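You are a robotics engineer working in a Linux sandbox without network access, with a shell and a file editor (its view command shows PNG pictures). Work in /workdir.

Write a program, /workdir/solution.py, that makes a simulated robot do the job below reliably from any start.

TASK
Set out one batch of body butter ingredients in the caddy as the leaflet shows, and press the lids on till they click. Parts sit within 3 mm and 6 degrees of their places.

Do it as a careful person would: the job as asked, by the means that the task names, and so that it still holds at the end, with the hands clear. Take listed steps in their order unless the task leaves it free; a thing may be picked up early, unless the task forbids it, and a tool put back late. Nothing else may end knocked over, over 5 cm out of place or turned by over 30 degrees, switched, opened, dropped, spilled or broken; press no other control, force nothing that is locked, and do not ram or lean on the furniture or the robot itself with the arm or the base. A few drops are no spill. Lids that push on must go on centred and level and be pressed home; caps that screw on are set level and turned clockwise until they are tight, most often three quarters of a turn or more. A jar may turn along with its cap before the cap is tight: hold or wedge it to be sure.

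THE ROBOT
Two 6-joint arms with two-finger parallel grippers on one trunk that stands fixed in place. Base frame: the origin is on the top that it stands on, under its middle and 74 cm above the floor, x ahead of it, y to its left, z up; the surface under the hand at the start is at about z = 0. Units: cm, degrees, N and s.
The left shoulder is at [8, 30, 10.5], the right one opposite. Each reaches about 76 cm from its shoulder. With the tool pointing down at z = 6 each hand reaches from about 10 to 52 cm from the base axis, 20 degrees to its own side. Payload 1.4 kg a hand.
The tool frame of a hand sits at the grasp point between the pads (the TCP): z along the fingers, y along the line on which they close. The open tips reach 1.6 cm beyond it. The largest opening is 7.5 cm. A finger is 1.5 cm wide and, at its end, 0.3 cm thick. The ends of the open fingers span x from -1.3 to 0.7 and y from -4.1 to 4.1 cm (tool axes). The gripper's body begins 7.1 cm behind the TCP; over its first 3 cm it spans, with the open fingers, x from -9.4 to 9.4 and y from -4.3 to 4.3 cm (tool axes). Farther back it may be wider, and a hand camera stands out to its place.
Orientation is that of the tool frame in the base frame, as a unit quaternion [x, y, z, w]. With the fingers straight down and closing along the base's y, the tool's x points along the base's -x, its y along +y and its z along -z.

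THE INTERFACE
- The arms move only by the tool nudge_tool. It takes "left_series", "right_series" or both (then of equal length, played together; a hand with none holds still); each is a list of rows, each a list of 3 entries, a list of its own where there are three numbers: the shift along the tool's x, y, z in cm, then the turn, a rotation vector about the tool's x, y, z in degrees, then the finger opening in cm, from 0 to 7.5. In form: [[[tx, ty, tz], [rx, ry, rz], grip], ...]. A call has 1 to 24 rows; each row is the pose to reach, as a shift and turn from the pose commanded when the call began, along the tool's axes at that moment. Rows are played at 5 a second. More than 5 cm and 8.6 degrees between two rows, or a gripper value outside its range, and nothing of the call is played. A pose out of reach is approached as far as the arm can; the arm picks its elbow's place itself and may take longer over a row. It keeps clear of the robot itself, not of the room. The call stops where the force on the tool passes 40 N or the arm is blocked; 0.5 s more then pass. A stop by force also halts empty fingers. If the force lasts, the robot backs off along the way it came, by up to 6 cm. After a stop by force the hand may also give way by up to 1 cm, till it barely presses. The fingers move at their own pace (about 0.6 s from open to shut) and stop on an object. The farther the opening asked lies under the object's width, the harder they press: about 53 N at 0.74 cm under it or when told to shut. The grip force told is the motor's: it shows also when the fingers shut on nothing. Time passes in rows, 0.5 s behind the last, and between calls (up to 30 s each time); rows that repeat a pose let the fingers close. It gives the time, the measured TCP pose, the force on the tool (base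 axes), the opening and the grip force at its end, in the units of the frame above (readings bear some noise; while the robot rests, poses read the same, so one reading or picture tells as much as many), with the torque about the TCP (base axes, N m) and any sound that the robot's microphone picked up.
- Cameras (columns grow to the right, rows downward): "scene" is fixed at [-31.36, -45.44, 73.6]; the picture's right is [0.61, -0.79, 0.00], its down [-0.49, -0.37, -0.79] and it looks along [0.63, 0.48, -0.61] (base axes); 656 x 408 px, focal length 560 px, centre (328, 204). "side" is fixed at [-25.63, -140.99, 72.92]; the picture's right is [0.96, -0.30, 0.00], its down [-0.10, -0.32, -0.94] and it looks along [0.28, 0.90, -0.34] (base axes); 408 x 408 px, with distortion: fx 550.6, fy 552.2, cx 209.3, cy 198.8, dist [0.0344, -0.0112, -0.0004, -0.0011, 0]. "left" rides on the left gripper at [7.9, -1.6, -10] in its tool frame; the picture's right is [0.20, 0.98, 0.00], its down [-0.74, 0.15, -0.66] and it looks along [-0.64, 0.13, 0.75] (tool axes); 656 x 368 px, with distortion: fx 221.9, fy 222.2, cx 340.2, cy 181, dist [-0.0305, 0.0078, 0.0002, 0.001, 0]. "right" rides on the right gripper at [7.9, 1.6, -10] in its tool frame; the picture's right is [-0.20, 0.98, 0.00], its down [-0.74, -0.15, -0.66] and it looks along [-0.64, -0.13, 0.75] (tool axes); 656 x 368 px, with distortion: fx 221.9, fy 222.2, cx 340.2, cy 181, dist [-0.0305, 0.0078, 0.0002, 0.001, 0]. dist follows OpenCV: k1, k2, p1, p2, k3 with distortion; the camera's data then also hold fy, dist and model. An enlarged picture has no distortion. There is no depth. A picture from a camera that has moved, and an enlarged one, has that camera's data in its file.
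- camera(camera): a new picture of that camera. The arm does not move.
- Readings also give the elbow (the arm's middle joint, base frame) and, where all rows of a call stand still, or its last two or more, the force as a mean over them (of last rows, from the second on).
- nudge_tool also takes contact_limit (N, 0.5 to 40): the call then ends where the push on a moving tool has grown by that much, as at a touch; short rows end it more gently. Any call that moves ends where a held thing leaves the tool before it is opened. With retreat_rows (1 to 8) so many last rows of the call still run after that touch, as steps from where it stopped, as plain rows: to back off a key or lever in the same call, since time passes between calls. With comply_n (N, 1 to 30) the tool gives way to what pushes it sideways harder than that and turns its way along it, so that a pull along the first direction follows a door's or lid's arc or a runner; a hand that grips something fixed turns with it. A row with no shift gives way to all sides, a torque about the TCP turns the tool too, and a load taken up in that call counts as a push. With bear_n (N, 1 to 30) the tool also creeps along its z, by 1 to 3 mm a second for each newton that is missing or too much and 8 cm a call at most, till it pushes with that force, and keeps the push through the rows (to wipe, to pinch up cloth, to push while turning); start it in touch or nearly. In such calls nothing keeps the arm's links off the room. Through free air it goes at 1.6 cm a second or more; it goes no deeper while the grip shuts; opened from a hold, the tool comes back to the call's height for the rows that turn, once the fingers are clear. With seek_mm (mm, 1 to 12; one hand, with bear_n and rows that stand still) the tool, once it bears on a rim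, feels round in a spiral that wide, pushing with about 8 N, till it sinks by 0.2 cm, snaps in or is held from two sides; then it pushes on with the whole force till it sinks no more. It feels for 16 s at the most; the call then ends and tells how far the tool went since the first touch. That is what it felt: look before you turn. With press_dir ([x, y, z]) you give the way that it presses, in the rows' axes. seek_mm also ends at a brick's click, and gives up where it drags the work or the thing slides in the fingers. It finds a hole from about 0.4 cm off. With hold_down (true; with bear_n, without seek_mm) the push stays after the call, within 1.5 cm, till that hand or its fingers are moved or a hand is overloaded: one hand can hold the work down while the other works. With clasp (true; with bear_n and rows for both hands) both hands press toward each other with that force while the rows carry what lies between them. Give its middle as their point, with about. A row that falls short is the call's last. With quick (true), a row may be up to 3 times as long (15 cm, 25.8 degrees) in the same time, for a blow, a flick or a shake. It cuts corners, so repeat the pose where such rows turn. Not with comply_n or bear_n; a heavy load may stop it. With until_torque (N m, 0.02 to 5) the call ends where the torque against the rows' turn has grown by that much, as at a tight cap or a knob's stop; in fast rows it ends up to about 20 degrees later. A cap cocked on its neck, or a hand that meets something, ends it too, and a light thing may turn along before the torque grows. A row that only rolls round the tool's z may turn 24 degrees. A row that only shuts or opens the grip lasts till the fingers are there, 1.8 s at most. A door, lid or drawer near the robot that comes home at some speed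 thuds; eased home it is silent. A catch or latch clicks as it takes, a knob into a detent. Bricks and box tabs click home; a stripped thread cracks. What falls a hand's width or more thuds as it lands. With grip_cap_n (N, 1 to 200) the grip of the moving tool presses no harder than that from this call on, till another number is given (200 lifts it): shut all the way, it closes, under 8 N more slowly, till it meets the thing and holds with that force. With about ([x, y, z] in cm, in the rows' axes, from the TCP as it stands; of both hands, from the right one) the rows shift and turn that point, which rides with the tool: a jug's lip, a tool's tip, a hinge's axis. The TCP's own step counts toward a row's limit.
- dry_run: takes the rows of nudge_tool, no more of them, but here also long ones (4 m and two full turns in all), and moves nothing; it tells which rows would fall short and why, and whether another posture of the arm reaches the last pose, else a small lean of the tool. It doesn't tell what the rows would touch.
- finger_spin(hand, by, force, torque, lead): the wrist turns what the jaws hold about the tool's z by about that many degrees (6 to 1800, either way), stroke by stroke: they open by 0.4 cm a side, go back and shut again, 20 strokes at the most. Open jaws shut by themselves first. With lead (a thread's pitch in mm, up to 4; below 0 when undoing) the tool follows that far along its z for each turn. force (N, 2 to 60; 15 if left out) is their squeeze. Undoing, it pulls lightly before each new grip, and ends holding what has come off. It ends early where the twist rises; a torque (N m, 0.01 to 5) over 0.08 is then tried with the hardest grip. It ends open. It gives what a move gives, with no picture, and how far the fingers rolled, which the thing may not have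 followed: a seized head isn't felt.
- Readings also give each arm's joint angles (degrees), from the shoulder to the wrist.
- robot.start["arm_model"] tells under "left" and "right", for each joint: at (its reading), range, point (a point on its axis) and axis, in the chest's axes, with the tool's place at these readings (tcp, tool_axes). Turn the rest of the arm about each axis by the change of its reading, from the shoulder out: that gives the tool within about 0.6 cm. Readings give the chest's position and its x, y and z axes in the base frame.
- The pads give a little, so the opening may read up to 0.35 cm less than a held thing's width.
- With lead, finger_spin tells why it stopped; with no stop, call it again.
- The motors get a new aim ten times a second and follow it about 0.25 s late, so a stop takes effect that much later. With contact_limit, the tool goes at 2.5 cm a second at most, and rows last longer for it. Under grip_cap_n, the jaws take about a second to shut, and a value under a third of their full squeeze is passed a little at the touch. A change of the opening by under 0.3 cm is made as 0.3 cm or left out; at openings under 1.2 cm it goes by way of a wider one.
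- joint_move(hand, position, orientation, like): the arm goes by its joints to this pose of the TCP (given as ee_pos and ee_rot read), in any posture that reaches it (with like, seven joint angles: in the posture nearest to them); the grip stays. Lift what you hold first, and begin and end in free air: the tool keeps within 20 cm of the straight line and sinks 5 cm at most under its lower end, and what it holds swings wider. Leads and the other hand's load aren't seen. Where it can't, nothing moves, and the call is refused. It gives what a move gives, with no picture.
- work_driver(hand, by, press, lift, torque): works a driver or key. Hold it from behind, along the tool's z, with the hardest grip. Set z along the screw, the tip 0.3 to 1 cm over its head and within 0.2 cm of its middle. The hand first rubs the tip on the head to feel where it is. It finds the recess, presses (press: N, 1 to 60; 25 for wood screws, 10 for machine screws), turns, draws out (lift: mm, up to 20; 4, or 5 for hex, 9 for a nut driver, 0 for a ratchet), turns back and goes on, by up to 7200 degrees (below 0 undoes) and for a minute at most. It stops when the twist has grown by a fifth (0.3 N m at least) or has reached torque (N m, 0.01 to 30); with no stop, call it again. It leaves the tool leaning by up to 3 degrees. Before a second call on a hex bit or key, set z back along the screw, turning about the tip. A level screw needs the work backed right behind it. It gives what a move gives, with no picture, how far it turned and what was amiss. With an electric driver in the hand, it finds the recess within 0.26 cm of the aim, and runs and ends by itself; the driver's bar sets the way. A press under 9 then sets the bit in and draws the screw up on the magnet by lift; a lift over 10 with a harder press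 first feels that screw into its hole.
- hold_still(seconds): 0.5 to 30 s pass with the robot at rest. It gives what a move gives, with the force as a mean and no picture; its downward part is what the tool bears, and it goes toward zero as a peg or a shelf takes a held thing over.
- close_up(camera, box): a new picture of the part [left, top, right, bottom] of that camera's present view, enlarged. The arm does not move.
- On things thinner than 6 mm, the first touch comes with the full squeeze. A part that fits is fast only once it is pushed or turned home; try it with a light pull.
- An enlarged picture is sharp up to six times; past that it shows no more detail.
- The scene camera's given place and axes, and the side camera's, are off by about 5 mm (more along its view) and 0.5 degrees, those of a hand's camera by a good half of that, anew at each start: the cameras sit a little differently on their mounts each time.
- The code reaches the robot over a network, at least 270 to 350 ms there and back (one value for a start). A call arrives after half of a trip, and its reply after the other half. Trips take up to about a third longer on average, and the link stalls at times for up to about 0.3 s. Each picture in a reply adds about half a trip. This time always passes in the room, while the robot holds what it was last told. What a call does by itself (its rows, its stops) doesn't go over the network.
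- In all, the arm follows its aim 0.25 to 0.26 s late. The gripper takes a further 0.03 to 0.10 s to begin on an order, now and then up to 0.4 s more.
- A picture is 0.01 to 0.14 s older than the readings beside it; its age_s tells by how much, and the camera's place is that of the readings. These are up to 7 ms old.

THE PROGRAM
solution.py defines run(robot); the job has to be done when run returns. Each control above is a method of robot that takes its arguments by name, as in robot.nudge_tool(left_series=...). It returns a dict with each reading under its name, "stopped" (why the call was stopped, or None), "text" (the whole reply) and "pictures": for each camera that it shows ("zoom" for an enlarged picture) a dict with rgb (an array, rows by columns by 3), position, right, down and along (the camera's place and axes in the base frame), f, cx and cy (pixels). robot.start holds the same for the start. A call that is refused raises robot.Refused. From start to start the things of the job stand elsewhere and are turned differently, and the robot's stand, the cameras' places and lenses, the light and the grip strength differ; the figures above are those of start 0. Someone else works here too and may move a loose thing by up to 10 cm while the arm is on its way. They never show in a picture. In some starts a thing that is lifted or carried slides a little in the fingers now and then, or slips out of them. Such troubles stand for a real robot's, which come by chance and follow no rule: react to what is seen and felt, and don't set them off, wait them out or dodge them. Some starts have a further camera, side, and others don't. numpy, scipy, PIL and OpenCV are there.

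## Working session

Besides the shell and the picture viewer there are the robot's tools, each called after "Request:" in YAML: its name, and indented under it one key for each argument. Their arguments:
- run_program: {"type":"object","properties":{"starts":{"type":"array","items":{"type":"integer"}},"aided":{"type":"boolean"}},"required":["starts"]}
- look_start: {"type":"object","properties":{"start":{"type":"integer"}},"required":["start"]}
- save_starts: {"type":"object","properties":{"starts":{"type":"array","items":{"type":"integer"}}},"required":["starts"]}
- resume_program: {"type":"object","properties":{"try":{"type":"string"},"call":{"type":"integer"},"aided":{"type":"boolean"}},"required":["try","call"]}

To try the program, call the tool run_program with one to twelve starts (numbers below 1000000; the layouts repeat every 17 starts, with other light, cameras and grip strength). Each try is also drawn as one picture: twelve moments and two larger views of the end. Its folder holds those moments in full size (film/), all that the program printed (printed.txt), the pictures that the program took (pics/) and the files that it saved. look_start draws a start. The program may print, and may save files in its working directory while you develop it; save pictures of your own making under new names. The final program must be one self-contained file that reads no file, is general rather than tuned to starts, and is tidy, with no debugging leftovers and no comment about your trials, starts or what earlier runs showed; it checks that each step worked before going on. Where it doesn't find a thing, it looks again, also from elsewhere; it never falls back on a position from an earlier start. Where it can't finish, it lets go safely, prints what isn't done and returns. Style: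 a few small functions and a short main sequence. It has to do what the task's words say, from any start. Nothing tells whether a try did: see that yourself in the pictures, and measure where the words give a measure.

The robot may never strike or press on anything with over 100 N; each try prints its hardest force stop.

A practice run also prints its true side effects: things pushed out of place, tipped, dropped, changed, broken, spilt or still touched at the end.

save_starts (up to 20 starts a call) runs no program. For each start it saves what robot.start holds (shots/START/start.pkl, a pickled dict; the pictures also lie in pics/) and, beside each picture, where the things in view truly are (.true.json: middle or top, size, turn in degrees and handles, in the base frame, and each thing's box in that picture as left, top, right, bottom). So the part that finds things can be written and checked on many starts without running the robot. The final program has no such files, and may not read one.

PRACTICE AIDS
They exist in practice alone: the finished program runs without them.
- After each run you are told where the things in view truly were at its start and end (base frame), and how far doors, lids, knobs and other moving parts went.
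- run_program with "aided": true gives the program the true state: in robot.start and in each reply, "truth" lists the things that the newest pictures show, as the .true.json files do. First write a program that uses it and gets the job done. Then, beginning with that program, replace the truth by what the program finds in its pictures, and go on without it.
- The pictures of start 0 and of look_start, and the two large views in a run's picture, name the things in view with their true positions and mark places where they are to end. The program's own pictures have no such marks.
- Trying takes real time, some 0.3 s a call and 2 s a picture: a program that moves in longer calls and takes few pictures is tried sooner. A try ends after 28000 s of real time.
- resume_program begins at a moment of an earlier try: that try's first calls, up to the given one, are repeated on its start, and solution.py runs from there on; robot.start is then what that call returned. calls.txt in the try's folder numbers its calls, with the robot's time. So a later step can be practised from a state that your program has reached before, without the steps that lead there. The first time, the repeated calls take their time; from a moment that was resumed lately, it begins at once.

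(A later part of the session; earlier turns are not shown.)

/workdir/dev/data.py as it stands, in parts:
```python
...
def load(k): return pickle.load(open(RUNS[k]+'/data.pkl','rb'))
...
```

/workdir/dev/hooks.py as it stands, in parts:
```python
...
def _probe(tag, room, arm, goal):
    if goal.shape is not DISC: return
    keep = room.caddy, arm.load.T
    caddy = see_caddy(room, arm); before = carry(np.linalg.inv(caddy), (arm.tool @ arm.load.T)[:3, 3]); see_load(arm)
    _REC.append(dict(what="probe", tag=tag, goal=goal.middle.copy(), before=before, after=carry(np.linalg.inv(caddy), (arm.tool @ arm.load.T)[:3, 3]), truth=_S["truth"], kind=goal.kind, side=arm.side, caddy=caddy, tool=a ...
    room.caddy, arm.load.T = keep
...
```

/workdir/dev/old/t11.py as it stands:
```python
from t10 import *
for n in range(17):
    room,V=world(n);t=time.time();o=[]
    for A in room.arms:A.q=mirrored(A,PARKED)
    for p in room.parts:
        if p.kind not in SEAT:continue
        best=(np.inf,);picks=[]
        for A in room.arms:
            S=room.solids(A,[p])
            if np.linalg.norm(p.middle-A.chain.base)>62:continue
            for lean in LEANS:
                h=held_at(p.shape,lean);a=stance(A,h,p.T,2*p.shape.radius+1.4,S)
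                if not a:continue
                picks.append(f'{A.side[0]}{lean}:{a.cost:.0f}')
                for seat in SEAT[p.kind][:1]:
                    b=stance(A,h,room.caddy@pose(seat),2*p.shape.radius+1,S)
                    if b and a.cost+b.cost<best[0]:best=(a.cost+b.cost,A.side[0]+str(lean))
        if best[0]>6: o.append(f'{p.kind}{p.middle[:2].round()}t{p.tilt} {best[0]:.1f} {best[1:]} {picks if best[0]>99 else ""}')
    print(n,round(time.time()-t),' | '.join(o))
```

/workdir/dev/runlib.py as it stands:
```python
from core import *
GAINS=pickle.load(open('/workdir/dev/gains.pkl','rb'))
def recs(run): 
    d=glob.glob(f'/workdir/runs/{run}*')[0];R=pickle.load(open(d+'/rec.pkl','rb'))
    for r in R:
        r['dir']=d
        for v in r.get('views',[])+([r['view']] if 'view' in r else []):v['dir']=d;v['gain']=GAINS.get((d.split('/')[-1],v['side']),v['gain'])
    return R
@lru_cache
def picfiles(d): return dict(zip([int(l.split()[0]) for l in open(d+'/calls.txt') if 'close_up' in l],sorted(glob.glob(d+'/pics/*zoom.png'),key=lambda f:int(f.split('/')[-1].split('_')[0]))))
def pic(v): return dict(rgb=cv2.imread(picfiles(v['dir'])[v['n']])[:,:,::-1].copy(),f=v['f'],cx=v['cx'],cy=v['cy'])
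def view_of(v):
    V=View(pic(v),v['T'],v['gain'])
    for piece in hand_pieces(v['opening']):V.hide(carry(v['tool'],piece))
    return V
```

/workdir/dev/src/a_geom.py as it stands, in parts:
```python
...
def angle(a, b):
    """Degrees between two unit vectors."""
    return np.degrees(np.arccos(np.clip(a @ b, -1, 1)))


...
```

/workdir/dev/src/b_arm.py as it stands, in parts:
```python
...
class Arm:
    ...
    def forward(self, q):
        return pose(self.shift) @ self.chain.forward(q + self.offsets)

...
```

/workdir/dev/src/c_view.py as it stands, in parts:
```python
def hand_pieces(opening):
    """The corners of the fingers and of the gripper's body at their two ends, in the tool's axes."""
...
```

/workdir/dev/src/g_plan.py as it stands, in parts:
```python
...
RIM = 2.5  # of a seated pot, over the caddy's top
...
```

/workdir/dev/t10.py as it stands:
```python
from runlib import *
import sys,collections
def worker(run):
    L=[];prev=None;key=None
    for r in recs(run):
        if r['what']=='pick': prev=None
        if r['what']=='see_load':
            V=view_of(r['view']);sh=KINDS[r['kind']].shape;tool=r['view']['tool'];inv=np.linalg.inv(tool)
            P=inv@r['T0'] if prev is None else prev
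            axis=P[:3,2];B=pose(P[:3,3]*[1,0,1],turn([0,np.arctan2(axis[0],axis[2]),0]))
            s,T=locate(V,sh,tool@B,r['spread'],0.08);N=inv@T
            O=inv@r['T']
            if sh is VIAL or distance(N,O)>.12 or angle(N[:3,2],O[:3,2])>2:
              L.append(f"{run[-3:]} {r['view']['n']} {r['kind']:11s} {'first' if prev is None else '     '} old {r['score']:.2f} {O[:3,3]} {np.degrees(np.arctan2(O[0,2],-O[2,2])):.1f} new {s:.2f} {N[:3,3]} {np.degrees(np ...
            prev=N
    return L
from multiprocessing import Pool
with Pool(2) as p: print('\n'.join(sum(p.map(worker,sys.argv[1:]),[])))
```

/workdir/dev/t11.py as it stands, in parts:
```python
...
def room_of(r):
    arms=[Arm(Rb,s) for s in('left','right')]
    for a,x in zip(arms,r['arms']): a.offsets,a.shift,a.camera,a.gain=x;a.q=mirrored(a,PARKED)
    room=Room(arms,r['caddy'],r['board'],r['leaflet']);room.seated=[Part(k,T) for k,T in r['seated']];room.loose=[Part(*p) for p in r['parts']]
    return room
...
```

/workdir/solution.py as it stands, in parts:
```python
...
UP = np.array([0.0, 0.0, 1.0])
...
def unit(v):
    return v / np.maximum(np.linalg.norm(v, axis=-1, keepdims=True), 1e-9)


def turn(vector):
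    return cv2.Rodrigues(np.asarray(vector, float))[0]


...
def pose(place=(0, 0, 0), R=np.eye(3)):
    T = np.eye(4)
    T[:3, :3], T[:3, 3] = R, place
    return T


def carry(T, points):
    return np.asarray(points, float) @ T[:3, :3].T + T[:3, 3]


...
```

Request:
run_program:
  starts: [304,306,300,308,311,303]
  aided: true

```text
start 304: the program ran to its end; ended at 609 s after 357 calls; force stops 0; side effects: none; picture: runs/023_start304/film.png
truly, at the start (base frame, cm): ingredient caddy middle [35.6, 9.0, 2.3], turned -90.0 degrees; small glass pot middle [42.5, -9.4, 2.9], turned 39.0 degrees; small glass pot middle [33.6, -10.5, 2.9], turned -90.0 degrees; small glass pot middle [10.4, -8.1, 1.9], turned -176.0 degrees; beeswax disc middle [29.1, 29.0, 1.8], turned -90.0 degrees; shea butter disc middle [43.9, 27.5, 1.8], turned -102.0 degrees; shea butter disc middle [43.0, 43.0, 1.4], turned -103.0 degrees; coconut oil disc middle [16.0, 30.0, 1.5], turned 89.0 degrees; coconut oil disc middle [29.5, 37.8, 1.8], turned -2.0 degrees; lavender vial middle [20.8, -3.6, 4.5], turned -70.0 degrees; tea tree vial middle [21.6, 7.4, 4.5], turned -22.0 degrees; pot lid middle [48.4, -23.8, 1.3], turned -5.0 degrees; pot lid middle [40.5, -18.3, 1.7], turned -108.0 degrees; pot lid middle [28.5, -21.4, 1.7], turned 105.0 degrees; cocoa butter disc middle [36.6, 29.0, 1.8], turned -90.0 degrees; cocoa butter disc middle [44.1, 36.5, 1.8], turned -90.0 degrees
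truly, at the end (base frame, cm): ingredient caddy middle [35.6, 9.0, 2.3], turned -90.0 degrees; small glass pot middle [39.3, 0.9, 4.1], turned 54.0 degrees; small glass pot middle [39.2, 9.1, 4.1], turned -72.0 degrees; small glass pot middle [39.1, 17.1, 4.1], turned -116.0 degrees; beeswax disc middle [39.2, 17.2, 3.4], turned -116.0 degrees; shea butter disc middle [39.2, 9.0, 3.4], turned -131.0 degrees; shea butter disc middle [39.3, 9.2, 4.9], turned 154.0 degrees; coconut oil disc middle [39.4, 0.9, 4.9], turned 100.0 degrees; coconut oil disc middle [39.5, 0.9, 3.4], turned -68.0 degrees; lavender vial middle [20.8, -3.6, 4.5], turned -70.0 degrees; tea tree vial middle [21.6, 7.4, 4.5], turned -22.0 degrees; pot lid middle [48.4, -23.9, 1.3], turned -5.0 degrees; pot lid middle [40.5, -18.3, 1.7], turned -108.0 degrees; pot lid middle [28.5, -21.4, 1.7], turned 105.0 degrees; cocoa butter disc middle [36.6, 29.0, 1.8], turned -90.0 degrees; clove vial middle [21.6, 17.5, 4.5], turned -90.0 degrees
The batch is set out and the lids have clicked.

start 306: the program ran to its end; ended at 609 s after 350 calls; force stops 0; side effects: none; picture: runs/023_start306/film.png
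truly, at the start (base frame, cm): ingredient caddy middle [35.6, 19.0, 2.3], turned -90.0 degrees; small glass pot middle [45.2, -1.4, 2.9], turned -88.0 degrees; small glass pot middle [33.6, -0.5, 2.9], turned -90.0 degrees; small glass pot middle [9.7, -8.3, 1.9], turned -28.0 degrees; beeswax disc middle [38.1, 45.8, 1.8], turned 1.0 degrees; shea butter disc middle [44.1, 39.0, 1.8], turned -90.0 degrees; shea butter disc middle [28.9, 51.3, 1.8], turned -21.0 degrees; coconut oil disc middle [16.8, 41.8, 1.8], turned 47.0 degrees; coconut oil disc middle [31.9, 44.5, 1.8], turned -113.0 degrees; lavender vial middle [18.4, 5.9, 4.5], turned -25.0 degrees; tea tree vial middle [24.7, 19.4, 4.5], turned -176.0 degrees; pot lid middle [43.6, -13.9, 1.7], turned -103.0 degrees; pot lid middle [33.6, -9.3, 1.7], turned -90.0 degrees; pot lid middle [25.5, -0.5, 1.7], turned -29.0 degrees; cocoa butter disc middle [36.6, 39.0, 1.8], turned -90.0 degrees; guest towel middle [29.6, -30.3, 1.9], its own corners [[24.0, -19.4, 0.3], [22.4, -33.2, 1.9], [18.6, -41.2, 0.7], [31.4, -20.6, 5.0]], 33% lying open
truly, at the end (base frame, cm): ingredient caddy middle [35.6, 19.0, 2.3], turned -90.0 degrees; small glass pot middle [39.1, 10.8, 4.1], turned -91.0 degrees; small glass pot middle [39.1, 19.0, 4.1], turned -50.0 degrees; small glass pot middle [39.2, 27.1, 4.1], turned 52.0 degrees; beeswax disc middle [39.3, 27.0, 3.4], turned -45.0 degrees; shea butter disc middle [39.0, 19.0, 4.9], turned -120.0 degrees; shea butter disc middle [39.0, 19.0, 3.4], turned -94.0 degrees; coconut oil disc middle [39.1, 10.9, 4.9], turned -60.0 degrees; coconut oil disc middle [39.0, 10.8, 3.4], turned 174.0 degrees; lavender vial middle [18.4, 5.9, 4.5], turned -25.0 degrees; tea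 tree vial middle [24.7, 19.4, 4.5], turned -176.0 degrees; pot lid middle [43.6, -13.9, 1.7], turned -103.0 degrees; pot lid middle [33.6, -9.3, 1.7], turned -90.0 degrees; pot lid middle [25.5, -0.5, 1.7], turned -29.0 degrees; clove vial middle [21.6, 27.5, 4.5], turned -90.0 degrees; guest towel middle [29.6, -30.3, 1.9], its own corners [[24.0, -19.4, 0.3], [22.4, -33.2, 1.9], [18.6, -41.2, 0.7], [31.4, -20.6, 5.0]], 33% lying open
Looking again, as the coconut oil is not where it was.
The batch is set out and the lids have clicked.

start 300: the program ran to its end; ended at 793 s after 489 calls; force stops 0; side effects: none; picture: runs/023_start300/film.png
truly, at the start (base frame, cm): ingredient caddy middle [35.6, -1.0, 2.3], turned -90.0 degrees; small glass pot middle [42.6, -20.5, 2.9], turned -90.0 degrees; small glass pot middle [34.7, -20.3, 2.9], turned 83.0 degrees; small glass pot middle [24.6, -20.5, 2.9], turned -90.0 degrees; beeswax disc middle [29.1, 19.0, 1.8], turned -90.0 degrees; shea butter disc middle [44.1, 19.0, 1.8], turned -90.0 degrees; shea butter disc middle [28.5, 28.3, 1.8], turned -59.0 degrees; coconut oil disc middle [8.6, 11.2, 0.8], turned -126.0 degrees; coconut oil disc middle [37.6, 33.1, 1.4], turned -68.0 degrees; lavender vial middle [10.8, -8.5, 3.5], turned 71.0 degrees; tea tree vial middle [19.9, -11.0, 4.5], turned -59.0 degrees; pot lid middle [48.2, -31.9, 1.5], turned -161.0 degrees; pot lid middle [33.6, -29.3, 1.7], turned -90.0 degrees; pot lid middle [22.7, -32.1, 1.7], turned 0.0 degrees; cocoa butter disc middle [44.1, 26.5, 1.8], turned -90.0 degrees; cocoa butter disc middle [36.6, 19.0, 1.8], turned -90.0 degrees
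truly, at the end (base frame, cm): ingredient caddy middle [35.6, -1.0, 2.3], turned -90.0 degrees; small glass pot middle [39.2, 7.1, 4.1], turned -50.0 degrees; small glass pot middle [39.2, -0.9, 4.1], turned 113.0 degrees; small glass pot middle [39.2, -9.2, 4.1], turned -81.0 degrees; beeswax disc middle [39.2, 7.1, 3.4], turned -111.0 degrees; shea butter disc middle [39.1, -0.9, 4.9], turned -130.0 degrees; shea butter disc middle [39.1, -0.9, 3.4], turned -113.0 degrees; coconut oil disc middle [39.2, -9.2, 3.4], turned 171.0 degrees; coconut oil disc middle [39.1, -9.1, 4.9], turned -171.0 degrees; lavender vial middle [10.8, -8.5, 3.5], turned 71.0 degrees; tea tree vial middle [19.9, -11.0, 4.5], turned -59.0 degrees; pot lid middle [48.2, -31.9, 1.5], turned -161.0 degrees; pot lid middle [33.6, -29.3, 1.7], turned -90.0 degrees; pot lid middle [22.7, -32.1, 1.7], turned 0.0 degrees; cocoa butter disc middle [36.6, 19.0, 1.8], turned -90.0 degrees; cocoa butter disc middle [44.1, 26.5, 1.8], turned -90.0 degrees
Looking again, as the coconut oil does not go in.
The batch is set out and the lids have clicked.

start 308: the program ran to its end; ended at 752 s after 413 calls; force stops 0; side effects: none; picture: runs/023_start308/film.png
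truly, at the start (base frame, cm): ingredient caddy middle [35.6, -1.0, 2.3], turned -90.0 degrees; small glass pot middle [42.6, -20.5, 2.9], turned -90.0 degrees; small glass pot middle [33.6, -20.5, 2.9], turned -90.0 degrees; small glass pot middle [10.1, -17.8, 1.9], turned 91.0 degrees; beeswax disc middle [28.6, 20.5, 1.8], turned 83.0 degrees; shea butter disc middle [43.2, 19.3, 1.8], turned 33.0 degrees; shea butter disc middle [30.3, 27.9, 1.8], turned -101.0 degrees; coconut oil disc middle [10.4, 13.0, 0.8], turned 42.0 degrees; coconut oil disc middle [36.6, 26.5, 1.8], turned -90.0 degrees; lavender vial middle [24.0, -12.6, 4.5], turned -32.0 degrees; tea tree vial middle [10.7, -9.7, 3.5], turned 57.0 degrees; pot lid middle [48.2, -33.6, 1.3], turned 124.0 degrees; pot lid middle [33.6, -29.3, 1.7], turned -90.0 degrees; pot lid middle [26.3, -33.7, 1.7], turned -79.0 degrees; cocoa butter disc middle [44.1, 26.5, 1.8], turned -90.0 degrees; cocoa butter disc middle [36.6, 19.0, 1.8], turned -90.0 degrees
truly, at the end (base frame, cm): ingredient caddy middle [35.6, -1.0, 2.3], turned -90.0 degrees; small glass pot middle [39.2, -1.0, 4.1], turned -59.0 degrees; small glass pot middle [39.2, -9.2, 4.1], turned -58.0 degrees; small glass pot middle [39.3, 7.2, 4.1], turned 177.0 degrees; beeswax disc middle [39.3, 7.4, 3.4], turned 60.0 degrees; shea butter disc middle [39.1, -0.8, 4.9], turned -16.0 degrees; shea butter disc middle [39.2, -0.8, 3.4], turned -136.0 degrees; coconut oil disc middle [39.2, -9.2, 3.4], turned 2.0 degrees; coconut oil disc middle [39.2, -9.1, 4.9], turned -130.0 degrees; lavender vial middle [24.0, -12.6, 4.5], turned -32.0 degrees; tea tree vial middle [10.7, -9.7, 3.5], turned 57.0 degrees; pot lid middle [48.2, -33.6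, 1.3], turned 124.0 degrees; pot lid middle [33.6, -29.3, 1.7], turned -90.0 degrees; pot lid middle [26.3, -33.7, 1.7], turned -79.0 degrees; cocoa butter disc middle [36.6, 19.0, 1.8], turned -90.0 degrees; cocoa butter disc middle [44.1, 26.5, 1.8], turned -90.0 degrees
Looking again, as the pot is not where it was.
Looking again, as the shea butter is not in the hand.
The batch is set out and the lids have clicked.

start 311: the program ran to its end; ended at 616 s after 376 calls; force stops 0; side effects: none; picture: runs/023_start311/film.png
truly, at the start (base frame, cm): ingredient caddy middle [35.6, 1.1, 2.3], turned 68.0 degrees; small glass pot middle [43.0, -22.2, 2.9], turned -43.0 degrees; small glass pot middle [36.1, -17.9, 2.9], turned -179.0 degrees; small glass pot middle [14.8, -22.7, 2.5], turned 127.0 degrees; beeswax disc middle [32.0, 25.1, 1.8], turned 126.0 degrees; shea butter disc middle [43.8, 20.7, 1.8], turned 84.0 degrees; shea butter disc middle [41.7, 31.8, 1.8], turned 110.0 degrees; coconut oil disc middle [19.0, 12.8, 1.8], turned -180.0 degrees; coconut oil disc middle [35.0, 31.4, 1.8], turned 85.0 degrees; lavender vial middle [9.6, -13.2, 3.5], turned 141.0 degrees; tea tree vial middle [17.1, -12.4, 4.5], turned 85.0 degrees; pot lid middle [43.3, -34.6, 1.5], turned -136.0 degrees; pot lid middle [32.4, -33.7, 1.7], turned -142.0 degrees; pot lid middle [28.3, -22.1, 1.7], turned 108.0 degrees; cocoa butter disc middle [44.1, 26.5, 1.8], turned -90.0 degrees; cocoa butter disc middle [36.6, 19.0, 1.8], turned -90.0 degrees
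truly, at the end (base frame, cm): ingredient caddy middle [35.6, 1.1, 2.3], turned 68.0 degrees; small glass pot middle [32.3, 2.5, 4.1], turned 5.0 degrees; small glass pot middle [35.4, 10.0, 4.1], turned -138.0 degrees; small glass pot middle [29.2, -5.2, 4.1], turned 76.0 degrees; beeswax disc middle [29.0, -5.2, 3.4], turned 87.0 degrees; shea butter disc middle [32.2, 2.6, 3.4], turned 98.0 degrees; shea butter disc middle [32.2, 2.7, 4.9], turned 99.0 degrees; coconut oil disc middle [35.2, 10.0, 4.9], turned -153.0 degrees; coconut oil disc middle [35.3, 9.9, 3.4], turned 50.0 degrees; lavender vial middle [9.6, -13.2, 3.5], turned 141.0 degrees; tea tree vial middle [17.1, -12.4, 4.5], turned 85.0 degrees; pot lid middle [43.3, -34.6, 1.5], turned -136.0 degrees; pot lid middle [32.4, -33.7, 1.7], turned -142.0 degrees; pot lid middle [28.3, -22.1, 1.7], turned 108.0 degrees; cocoa butter disc middle [36.6, 19.0, 1.8], turned -90.0 degrees; cocoa butter disc middle [44.1, 26.5, 1.8], turned -90.0 degrees
The batch is set out and the lids have clicked.

start 303: the program ran to its end; ended at 607 s after 361 calls; force stops 0; side effects: none; picture: runs/023_start303/film.png
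truly, at the start (base frame, cm): ingredient caddy middle [35.6, 9.0, 2.3], turned -90.0 degrees; small glass pot middle [42.6, -10.5, 2.9], turned -90.0 degrees; small glass pot middle [31.5, -8.3, 2.9], turned -22.0 degrees; small glass pot middle [17.1, -23.9, 3.0], turned 11.0 degrees; beeswax disc middle [29.1, 29.0, 1.8], turned -90.0 degrees; shea butter disc middle [44.1, 29.0, 1.8], turned -90.0 degrees; shea butter disc middle [30.5, 38.6, 1.8], turned 103.0 degrees; coconut oil disc middle [15.5, 24.1, 1.4], turned -63.0 degrees; coconut oil disc middle [42.1, 42.9, 1.4], turned 75.0 degrees; lavender vial middle [23.5, 3.6, 4.5], turned -65.0 degrees; tea tree vial middle [21.6, 9.0, 4.5], turned -90.0 degrees; pot lid middle [47.4, -21.2, 1.7], turned 59.0 degrees; pot lid middle [34.9, -24.5, 1.5], turned -178.0 degrees; pot lid middle [19.5, -9.2, 1.7], turned -60.0 degrees; cocoa butter disc middle [36.6, 29.0, 1.8], turned -90.0 degrees; cocoa butter disc middle [44.1, 36.5, 1.8], turned -90.0 degrees
truly, at the end (base frame, cm): ingredient caddy middle [35.6, 9.0, 2.3], turned -90.0 degrees; small glass pot middle [39.2, 0.9, 4.1], turned -54.0 degrees; small glass pot middle [39.2, 9.1, 4.1], turned -16.0 degrees; small glass pot middle [39.3, 17.2, 4.1], turned 69.0 degrees; beeswax disc middle [39.4, 17.3, 3.4], turned -104.0 degrees; shea butter disc middle [39.2, 9.2, 4.9], turned -120.0 degrees; shea butter disc middle [39.1, 9.2, 3.4], turned 50.0 degrees; coconut oil disc middle [39.0, 0.9, 4.9], turned 136.0 degrees; coconut oil disc middle [39.3, 0.9, 3.4], turned -59.0 degrees; lavender vial middle [23.5, 3.6, 4.5], turned -65.0 degrees; tea tree vial middle [21.6, 9.0, 4.5], turned -90.0 degrees; pot lid middle [47.4, -21.2, 1.7],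 turned 59.0 degrees; pot lid middle [34.9, -24.5, 1.5], turned -178.0 degrees; pot lid middle [19.5, -9.2, 1.7], turned -60.0 degrees; cocoa butter disc middle [36.6, 29.0, 1.8], turned -90.0 degrees; guest towel middle [29.6, -40.3, 1.9], its own corners [[24.0, -29.4, 0.3], [22.4, -43.2, 1.9], [18.6, -51.2, 0.7], [31.4, -30.6, 5.0]], 33% lying open
The batch is set out and the lids have clicked.
```

```bash
cd /workdir/dev; cp old/solution_022.py ../solution.py; cat > t33.py <<'E'
from runlib import *
NAMES={'beeswax disc':'beeswax','shea butter disc':'shea butter','coconut oil disc':'coconut oil'}
A=[]
for d in sorted(glob.glob('/workdir/runs/'+sys.argv[1]+'*')):
    P=[r for r in recs(d.split('/')[-1]) if r['what']=='probe'];cur={}
    for r in P:
        c=[t for t in r['truth'] if t['name']=='ingredient caddy'][0];C=pose(c['centre'],turn(np.radians(c['yaw'])*UP))
        nom=np.array([8.2*round(r['goal'][0]/8.2),3.6])
        T=[np.array(t['centre']) for t in r['truth'] if NAMES.get(t['name'])==r['kind']];t=min(T,key=lambda t:np.linalg.norm(t-r['p']),default=np.full(3,np.nan))
        F=(r['tool'][:2,:2]@np.diag([1,1]));F=np.array([unit(r['tool'][:2,0]),unit(r['tool'][:2,1])])@C[:2,:2]
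        cur[r['tag']]=np.array([F@(v[:2]-nom) for v in (r['goal'],r['before'],r['after'],carry(np.linalg.inv(C),t))])
        if r['tag']=='final' and len(cur)==3:
            A.append([cur[k] for k in ('aligned','inserted','final')]);a=A[-1]
            print(d[-3:],r['kind'][:4],r['side'][0],f"{r['goal'][2]:4.1f} goal",a[0][0],'| al',a[0][1],a[0][3],'| ins',a[1][1],a[1][2],a[1][3],'| fin',a[2][1],a[2][3]);cur={}
A=np.array(A)
for n,v in (('al seen-goal',A[:,0,1]-A[:,0,0]),('al true',A[:,0,3]),('ins-al seen',A[:,1,1]-A[:,0,1]),('ins true',A[:,1,3]),('ins true-seen',A[:,1,3]-A[:,1,1]),('ins true-seen2',A[:,1,3]-A[:,1,2]),('fin-ins true',A[:,2,3]-A[:,1,3]),('fin true',A[:,2,3]),('fin true - ins seen',A[:,2,3]-A[:,1,1])): print(n,np.nanmean(v,0),np.nanstd(v,0))
E
python t33.py 023; grep -v "caddy share" ../runs/023_start300/log.txt | grep -B14 "TROUBLE" | cut -c1-200
```

```text
300 bees l -0.1 goal [ 0.   -0.01] | al [-0.14  0.16] [-0.15  0.13] | ins [ 0.07 -0.04] [ 0.1  -0.03] [ 0.08 -0.06] | fin [ 0.02 -0.01] [-0.06 -0.08]
300 shea l -0.1 goal [0.05 0.01] | al [0.08 0.23] [0.09 0.21] | ins [-0.03  0.2 ] [-0.   0.2] [-0.05  0.22] | fin [ 0.17 -0.1 ] [ 0.13 -0.15]
300 shea l  1.4 goal [0.06 0.03] | al [-0.02  0.28] [-0.05  0.22] | ins [0.12 0.25] [0.01 0.22] [0.09 0.2 ] | fin [0.08 0.06] [ 0.14 -0.01]
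300 coco r -0.1 goal [-0.03  0.05] | al [-0.01 -0.22] [ 0.01 -0.22] | ins [-0.04  0.02] [-0.03  0.01] [-0.14  0.04] | fin [0.03 0.1 ] [-0.05  0.09]
300 coco r  1.4 goal [-0.03  0.04] | al [-0.04  0.13] [-0.05  0.09] | ins [-0.06  0.13] [-0.04  0.14] [-0.05  0.09] | fin [0.06 0.15] [0.04 0.14]
303 bees l -0.1 goal [-0.    0.05] | al [0.02 0.02] [ 0.09 -0.03] | ins [0.01 0.03] [-0.01  0.04] [ 0.09 -0.03] | fin [0.01 0.14] [-0.15  0.16]
303 shea l -0.1 goal [0.01 0.05] | al [-0.01  0.05] [-0.  0.] | ins [ 0.01 -0.03] [ 0.11 -0.05] [-0.  0.] | fin [0.14 0.01] [0.14 0.04]
303 shea l  1.4 goal [0.01 0.04] | al [ 0.15 -0.01] [ 0.22 -0.01] | ins [ 0.02 -0.02] [ 0.01 -0.01] [ 0.09 -0.05] | fin [-0.07  0.18] [0.1  0.17]
303 coco l -0.1 goal [-0.02  0.02] | al [0.03 0.08] [0.06 0.08] | ins [ 0.04 -0.08] [ 0.03 -0.14] [ 0.08 -0.07] | fin [0.06 0.16] [-0.01  0.14]
303 coco l  1.4 goal [-0.01 -0.04] | al [-0.23 -0.  ] [-0.18 -0.1 ] | ins [-0.11 -0.15] [-0.11 -0.15] [-0.13 -0.19] | fin [-0.02 -0.08] [-0.13 -0.19]
304 bees l -0.1 goal [ 0.03 -0.03] | al [-0.03 -0.14] [-0.07 -0.19] | ins [ 0.01 -0.23] [-0.03 -0.23] [ 0.02 -0.22] | fin [0.07 0.05] [-0. -0.]
304 shea l -0.1 goal [-0.02 -0.03] | al [ 0.03 -0.1 ] [ 0.01 -0.14] | ins [-0.01 -0.11] [-0.02 -0.11] [ 0.01 -0.14] | fin [0.09 0.04] [-0.  0.]
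304 shea l  1.4 goal [0.04 0.05] | al [-0.05  0.35] [-0.1   0.35] | ins [ 0.05 -0.  ] [ 0.09 -0.02] [-0.  0.] | fin [0.06 0.18] [0.05 0.22]
304 coco l -0.1 goal [0.05 0.02] | al [-0.  -0.1] [-0.08 -0.06] | ins [-0.03 -0.16] [-0.01 -0.16] [-0.01 -0.14] | fin [0.14 0.13] [0.08 0.06]
304 coco l  1.4 goal [0.06 0.  ] | al [0.2  0.02] [0.22 0.05] | ins [ 0.07 -0.09] [ 0.04 -0.08] [ 0.06 -0.08] | fin [0.06 0.25] [-0.05  0.22]
306 bees l -0.1 goal [-0.02 -0.03] | al [ 0.02 -0.08] [-0.02 -0.1 ] | ins [-0.1  -0.18] [-0.1  -0.17] [-0.13 -0.18] | fin [-0.05 -0.18] [-0.13 -0.18]
306 shea l -0.1 goal [ 0.07 -0.  ] | al [0.03 0.07] [0.03 0.09] | ins [0.22 0.02] [0.28 0.  ] [0.22 0.02] | fin [ 0.25 -0.09] [ 0.19 -0.07]
306 shea l  1.4 goal [0.06 0.01] | al [0.01 0.16] [0.07 0.19] | ins [ 0.11 -0.  ] [ 0.12 -0.  ] [ 0.09 -0.03] | fin [ 0.12 -0.01] [ 0.19 -0.07]
306 coco l -0.1 goal [0.04 0.01] | al [-0.01  0.1 ] [-0.04  0.14] | ins [ 0.13 -0.11] [ 0.13 -0.12] [ 0.17 -0.1 ] | fin [0.08 0.21] [0.01 0.22]
306 coco l  1.4 goal [-0.02  0.05] | al [-0.02  0.07] [-0.03  0.14] | ins [-0.07  0.24] [-0.01  0.28] [-0.07  0.27] | fin [0.14 0.04] [0.14 0.04]
308 bees l -0.1 goal [ 0.06 -0.01] | al [0.05 0.14] [0.06 0.08] | ins [ 0.11 -0.13] [ 0.15 -0.14] [ 0.15 -0.13] | fin [0.11 0.24] [0.05 0.22]
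308 shea l -0.1 goal [ 0.07 -0.  ] | al [0.12 0.03] [ 0.14 -0.01] | ins [ 0.07 -0.07] [ 0.06 -0.07] [ 0.07 -0.08] | fin [0.24 0.14] [0.15 0.13]
308 shea l  1.4 goal [0.03 0.05] | al [-0.1   0.13] [-0.13  0.15] | ins [0.08 0.08] [0.06 0.08] [0.08 0.06] | fin [0.16 0.11] [0.22 0.05]
308 coco r -0.1 goal [ 0.05 -0.02] | al [-0.16 -0.03] [-0.22 -0.01] | ins [0.11 0.11] [0.11 0.11] [0.12 0.19] | fin [ 0.06 -0.02] [-0.09 -0.05]
308 coco l  1.4 goal [ 0.   -0.01] | al [0.09 0.36] [-0.05  0.36] | ins [0.01 0.1 ] [-0.03  0.05] [0.01 0.14] | fin [0.19 0.19] [0.08 0.06]
311 bees l -0.1 goal [ 0.03 -0.02] | al [ 0.08 -0.15] [ 0.14 -0.14] | ins [-0.01 -0.16] [-0.05 -0.14] [ 0.05 -0.19] | fin [ 0.12 -0.14] [ 0.05 -0.19]
311 shea l -0.1 goal [0.04 0.06] | al [-0.03  0.  ] [-0.06 -0.01] | ins [-0.07 -0.03] [-0.11 -0.03] [ 0.01 -0.08] | fin [0.12 0.11] [0.15 0.07]
311 shea l  1.4 goal [0.03 0.04] | al [0.07 0.15] [0.07 0.14] | ins [0.14 0.06] [0.14 0.09] [0.15 0.07] | fin [0.21 0.16] [0.21 0.15]
311 coco l -0.1 goal [-0.05  0.  ] | al [ 0.05 -0.08] [ 0.09 -0.11] | ins [-0.08 -0.1 ] [-0.07 -0.09] [-0.05 -0.15] | fin [-0.09 -0.12] [-0.14 -0.09]
311 coco l  1.4 goal [-0.04  0.  ] | al [-0.    0.08] [0.05 0.02] | ins [-0.06  0.09] [-0.1   0.09] [0.05 0.02] | fin [-0.07 -0.05] [ 0.09 -0.11]
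al seen-goal [-0.01  0.05] [0.09 0.14]
al true [0.   0.04] [0.11 0.14]
ins-al seen [ 0.02 -0.07] [0.11 0.12]
ins true [ 0.04 -0.02] [0.09 0.13]
ins true-seen [ 0.01 -0.01] [0.04 0.03]
ins true-seen2 [ 0.01 -0.01] [0.06 0.04]
fin-ins true [0.01 0.05] [0.11 0.18]
fin true [0.05 0.03] [0.11 0.13]
fin true - ins seen [0.02 0.04] [0.11 0.17]
```

```bash
cd /workdir/dev; cat > t34.py <<'E'
from t11 import *
NAMES={'beeswax disc':'beeswax','shea butter disc':'shea butter','coconut oil disc':'coconut oil'}
for d in sorted(glob.glob('/workdir/runs/023*')):
    R=recs(d.split('/')[-1]);room=room_of([r for r in R if r['what']=='survey'][0]);ins=None
    for r in R:
        if r['what']=='see_load': sl=r
        if r['what']=='probe':
            T=[t for t in r['truth'] if NAMES.get(t['name'])==r['kind']];t=min(T,key=lambda t:np.linalg.norm(t['centre']-r['p']))
            if r['tag']=='inserted': ins,t0,rise_,load=r,t,None,np.linalg.inv(sl['view']['tool'])@sl['T']
            if r['tag']=='final' and ins:
                F=np.array([unit(ins['tool'][:2,0]),unit(ins['tool'][:2,1])]);a=room.arms[r['side']=='right']
                tips=carry(ins['tool'],hand_pieces(3.5)[:2,0].reshape(-1,3))[:,2].min()-ins['caddy'][2,3]-RIM
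                print(d[-3:],r['kind'][:4],f"{r['goal'][2]:4.1f}",'arm moved',F@(a.forward(rise_['q0'])-ins['tool'])[:2,3],'disc moved',F@np.subtract(t['centre'],t0['centre'])[:2],'z',t0['centre'][2],'tilt',t0.get('tilt'),f"tips {tips:.2f} roll {np.degrees(ins['tool'][2,1]):.1f} lean {angle(-ins['tool'][:3,2],UP):.0f}",load[:3,3],'yaw',t['yaw']-t0['yaw']);ins=None
        if r['what']=='play' and ins and rise_ is None and 'rise' in r['who']: rise_=r
E
python t34.py; grep -v "caddy share" ../runs/023_start300/log.txt | tail -75 | head -40 | cut -c1-240
```

```text
300 bees -0.1 arm moved [ 0.02 -0.04] disc moved [-0.14 -0.01] z 6.4 tilt 1 tips 0.06 roll -1.0 lean 19 [0.11 0.07 1.49] yaw -1.0
300 shea -0.1 arm moved [-0.1  -0.02] disc moved [ 0.18 -0.37] z 6.6 tilt 1 tips 0.14 roll -0.8 lean 19 [-0.12  0.07  1.42] yaw -4.0
300 shea  1.4 arm moved [-0.06 -0.  ] disc moved [ 0.05 -0.22] z 6.3 tilt 1 tips 0.15 roll -1.2 lean 19 [0.1  0.04 1.72] yaw 0.0
300 coco -0.1 arm moved [-0.02  0.02] disc moved [0.09 0.05] z 6.7 tilt 2 tips 0.37 roll 1.4 lean 19 [ 0.13 -0.04  1.49] yaw 0.0
300 coco  1.4 arm moved [-0.03 -0.01] disc moved [0.09 0.05] z 6.3 tilt 1 tips 0.11 roll 0.4 lean 9 [-0.16 -0.02  1.59] yaw 0.0
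303 bees -0.1 arm moved [-0.01  0.01] disc moved [-0.25  0.2 ] z 6.3 tilt 1 tips 0.04 roll -1.0 lean 19 [0.06 0.09 1.77] yaw 6.0
303 shea -0.1 arm moved [-0.07  0.02] disc moved [0.14 0.04] z 6.3 tilt 2 tips 0.07 roll -0.7 lean 17 [0.17 0.04 1.63] yaw 1.0
303 shea  1.4 arm moved [-0.02 -0.17] disc moved [0.01 0.22] z 6.6 tilt 2 tips 0.06 roll -2.0 lean 19 [-0.05  0.06  1.49] yaw 1.0
303 coco -0.1 arm moved [-0.19 -0.03] disc moved [-0.09  0.21] z 6.6 tilt 2 tips 0.01 roll -2.3 lean 29 [ 0.28 -0.    1.29] yaw -17.0
303 coco  1.4 arm moved [0.03 0.02] disc moved [0. 0.] z 6.6 tilt 4 tips 0.56 roll -0.4 lean 36 [-0.6   0.1   1.93] yaw 3.0
304 bees -0.1 arm moved [-0.06 -0.  ] disc moved [-0.02  0.22] z 6.2 tilt 1 tips 0.10 roll -0.6 lean 9 [-0.05  0.06  1.72] yaw -6.0
304 shea -0.1 arm moved [-0.12 -0.08] disc moved [-0.01  0.14] z 6.8 tilt 2 tips 0.14 roll -1.1 lean 19 [0.06 0.06 1.21] yaw 1.0
304 shea  1.4 arm moved [-0.15 -0.14] disc moved [0.05 0.22] z 6.4 tilt 2 tips 0.08 roll -1.6 lean 17 [0.28 0.04 1.43] yaw 2.0
304 coco -0.1 arm moved [-0.09  0.13] disc moved [0.09 0.2 ] z 6.4 tilt 1 tips 0.19 roll -0.7 lean 20 [0.24 0.05 1.45] yaw -1.0
304 coco  1.4 arm moved [-0.12 -0.11] disc moved [-0.12  0.29] z 6.3 tilt 2 tips 0.12 roll -1.2 lean 19 [0.08 0.07 1.65] yaw 1.0
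306 bees -0.1 arm moved [-0.02  0.01] disc moved [0. 0.] z 6.1 tilt 2 tips 0.24 roll -1.0 lean 18 [0.23 0.07 2.  ] yaw -1.0
306 shea -0.1 arm moved [-0.03  0.02] disc moved [-0.03 -0.09] z 6.6 tilt 2 tips 0.10 roll -1.2 lean 18 [0.07 0.06 1.41] yaw 7.0
306 shea  1.4 arm moved [-0.04 -0.  ] disc moved [ 0.09 -0.03] z 6.6 tilt 1 tips 0.10 roll -0.2 lean 19 [0.04 0.05 1.35] yaw 0.0
306 coco -0.1 arm moved [-0.15 -0.05] disc moved [-0.16  0.32] z 6.3 tilt 2 tips 0.10 roll -1.1 lean 19 [0.19 0.06 1.57] yaw -3.0
306 coco  1.4 arm moved [-0.02  0.15] disc moved [ 0.21 -0.24] z 6.3 tilt 1 tips 0.04 roll 2.4 lean 9 [0.01 0.1  1.52] yaw 3.0
308 bees -0.1 arm moved [-0.12 -0.14] disc moved [-0.11  0.35] z 6.4 tilt 2 tips 0.02 roll -1.4 lean 19 [0.13 0.05 1.47] yaw -2.0
308 shea -0.1 arm moved [-0.07 -0.08] disc moved [0.09 0.21] z 6.4 tilt 2 tips 0.05 roll -2.0 lean 19 [0.07 0.07 1.55] yaw 4.0
308 shea  1.4 arm moved [-0.07  0.07] disc moved [ 0.14 -0.01] z 6.1 tilt 2 tips 0.07 roll -0.2 lean 29 [0.41 0.06 1.61] yaw 3.0
308 coco -0.1 arm moved [-0.15  0.12] disc moved [-0.21 -0.24] z 6.6 tilt 2 tips 0.05 roll 0.8 lean 18 [-0.19 -0.04  1.39] yaw 10.0
308 coco  1.4 arm moved [0.03 0.02] disc moved [ 0.07 -0.08] z 6.2 tilt 2 tips 0.15 roll -1.6 lean 30 [ 0.3  -0.    1.67] yaw -1.0
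311 bees -0.1 arm moved [-0.06 -0.04] disc moved [0. 0.] z 6.5 tilt 1 tips 0.16 roll -0.0 lean 19 [0.07 0.08 1.57] yaw 1.0
311 shea -0.1 arm moved [0.04 0.02] disc moved [0.13 0.15] z 6.4 tilt 1 tips 0.07 roll -0.7 lean 9 [0.09 0.07 1.46] yaw 6.0
311 shea  1.4 arm moved [ 0.03 -0.01] disc moved [0.07 0.07] z 6.3 tilt 1 tips 0.19 roll 0.4 lean 19 [0.08 0.07 1.79] yaw 1.0
311 coco -0.1 arm moved [-0.05  0.02] disc moved [-0.08  0.05] z 6.2 tilt 1 tips 0.14 roll 0.1 lean 10 [0.26 0.06 1.68] yaw 0.0
311 coco  1.4 arm moved [ 0.01 -0.01] disc moved [ 0.03 -0.14] z 6.4 tilt 1 tips 0.30 roll 0.2 lean 9 [-0.13  0.04  1.8 ] yaw -1.0
[300 494s]    sight/see_seated pot 0.60 [39.09 -9.46  4.43] moved [0.01 0.17 0.08] 0deg err [-0.11 -0.36  0.33] tilt 1/0
[301 494s]    sight/see_load coconut oil 0.47 [37.06 -6.03 13.41] moved [0.   0.06 0.02] 0deg err [-0.14 -0.23  0.31] tilt 0/2
[303 500s]   lower done [38.72 -9.15  8.45] open 3.54 0.5041700259221675
[305 500s]    sight/see_load cocoa butter 0.43 [39.02 -9.48  7.24] moved [ 0.05 -0.02 -0.02] 0deg 
[310 510s]    settle 5 calls [ 0.02 -0.02  0.13]
[310 510s]   align done [38.73 -9.31  8.88] open 3.54 
[312 510s]    sight/see_load cocoa butter 0.46 [39.04 -9.63  7.68] moved [ 0.02  0.04 -0.  ] 0deg 
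[313 513s]   insert done [38.71 -9.38  8.21] open 3.54 
[315 513s]    sight/see_load cocoa butter 0.42 [39.02 -9.69  7.03] moved [0.02 0.07 0.01] 0deg 
[319 517s]    sight/see_seated pot 0.63 [39.   -9.46  4.55] moved [-0.01  0.09  0.02] 0deg err [-0.2  -0.36  0.45] tilt 1/0
[320 517s]    sight/see_load cocoa butter 0.44 [36.66 -6.88 12.89] moved [ 0.06  0.02 -0.01] 1deg 
[322 523s]   lower done [38.56 -8.99  8.67] open 3.54 0.3405422854145524
[324 523s]    sight/see_load cocoa butter 0.46 [38.85 -9.29  7.47] moved [0.02 0.07 0.01] 0deg 
[329 533s]    settle 5 calls [ 0.11  0.07 -0.05]
[331 533s]    sight/see_load cocoa butter 0.48 [39.26 -9.41  7.5 ] moved [0.04 0.04 0.  ] 1deg 
[336 542s]    settle 5 calls [ 0.02 -0.01  0.02]
[338 542s]    sight/see_load cocoa butter 0.48 [39.03 -9.69  7.54] moved [ 0.06  0.02 -0.01] 0deg 
[343 552s]    settle 5 calls [ 0.13 -0.03  0.15]
[343 552s]   align done [38.79 -9.37  8.9 ] open 3.54 
[345 552s]    sight/see_load cocoa butter 0.46 [39.13 -9.71  7.69] moved [ 0.05  0.03 -0.01] 0deg 
[346 555s]   insert done [38.52 -9.63  8.18] open 3.54 
[348 555s]    sight/see_load cocoa butter 0.40 [38.83 -9.96  6.99] moved [0.04 0.05 0.01] 1deg 
[352 559s]    sight/see_seated pot 0.61 [39.02 -9.56  4.56] moved [0.   0.02 0.04] 0deg err [-0.18 -0.36  0.46] tilt 1/0
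[353 559s]    sight/see_load cocoa butter 0.48 [36.72 -6.97 13.04] moved [0.04 0.04 0.  ] 0deg 
[355 565s]   lower done [38.79 -9.12  8.54] open 3.54 0.4421939131532095
[357 565s]    sight/see_load cocoa butter 0.48 [39.09 -9.4   7.34] moved [0.02 0.04 0.01] 1deg 
[362 575s]    settle 5 calls [-0.14 -0.01 -0.07]
[362 575s]   align done [38.74 -9.18  8.68] open 3.54 
[364 575s]    sight/see_load cocoa butter 0.46 [39.08 -9.53  7.45] moved [ 0.08 -0.   -0.03] 0deg 
[365 578s]   insert done [38.9  -9.2   8.24] open 3.51 
[367 578s]    sight/see_load cocoa butter 0.41 [39.21 -9.56  7.04] moved [ 0.04  0.   -0.01] 0deg 
[371 582s]    sight/see_seated pot 0.62 [39.06 -9.58  4.51] moved [0.02 0.05 0.06] 0deg err [-0.14 -0.38  0.41] tilt 1/0
[372 582s]    sight/see_load coconut oil 0.49 [36.92 -6.61 13.1 ] moved [ 0.05  0.03 -0.01] 1deg err [-0.18 -0.31  0.4 ] tilt 0/2
[374 588s]   lower done [38.68 -9.28  8.41] open 3.51 0.5487010815682296
[376 588s]    sight/see_load cocoa butter 0.46 [39.   -9.59  7.19] moved [ 0.06  0.   -0.02] 1deg 
[381 598s]    settle 5 calls [-0.    0.03 -0.38]
[381 598s]   align done [38.71 -9.25  8.4 ] open 3.51 
[383 598s]    sight/see_load cocoa butter 0.47 [39.03 -9.58  7.19] moved [0.04 0.04 0.01] 1deg 
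[384 600s]   insert done [38.71 -9.48  8.22] open 3.51 
[386 600s]    sight/see_load cocoa butter 0.43 [39.01 -9.79  7.03] moved [0.02 0.08 0.02] 1deg 
```

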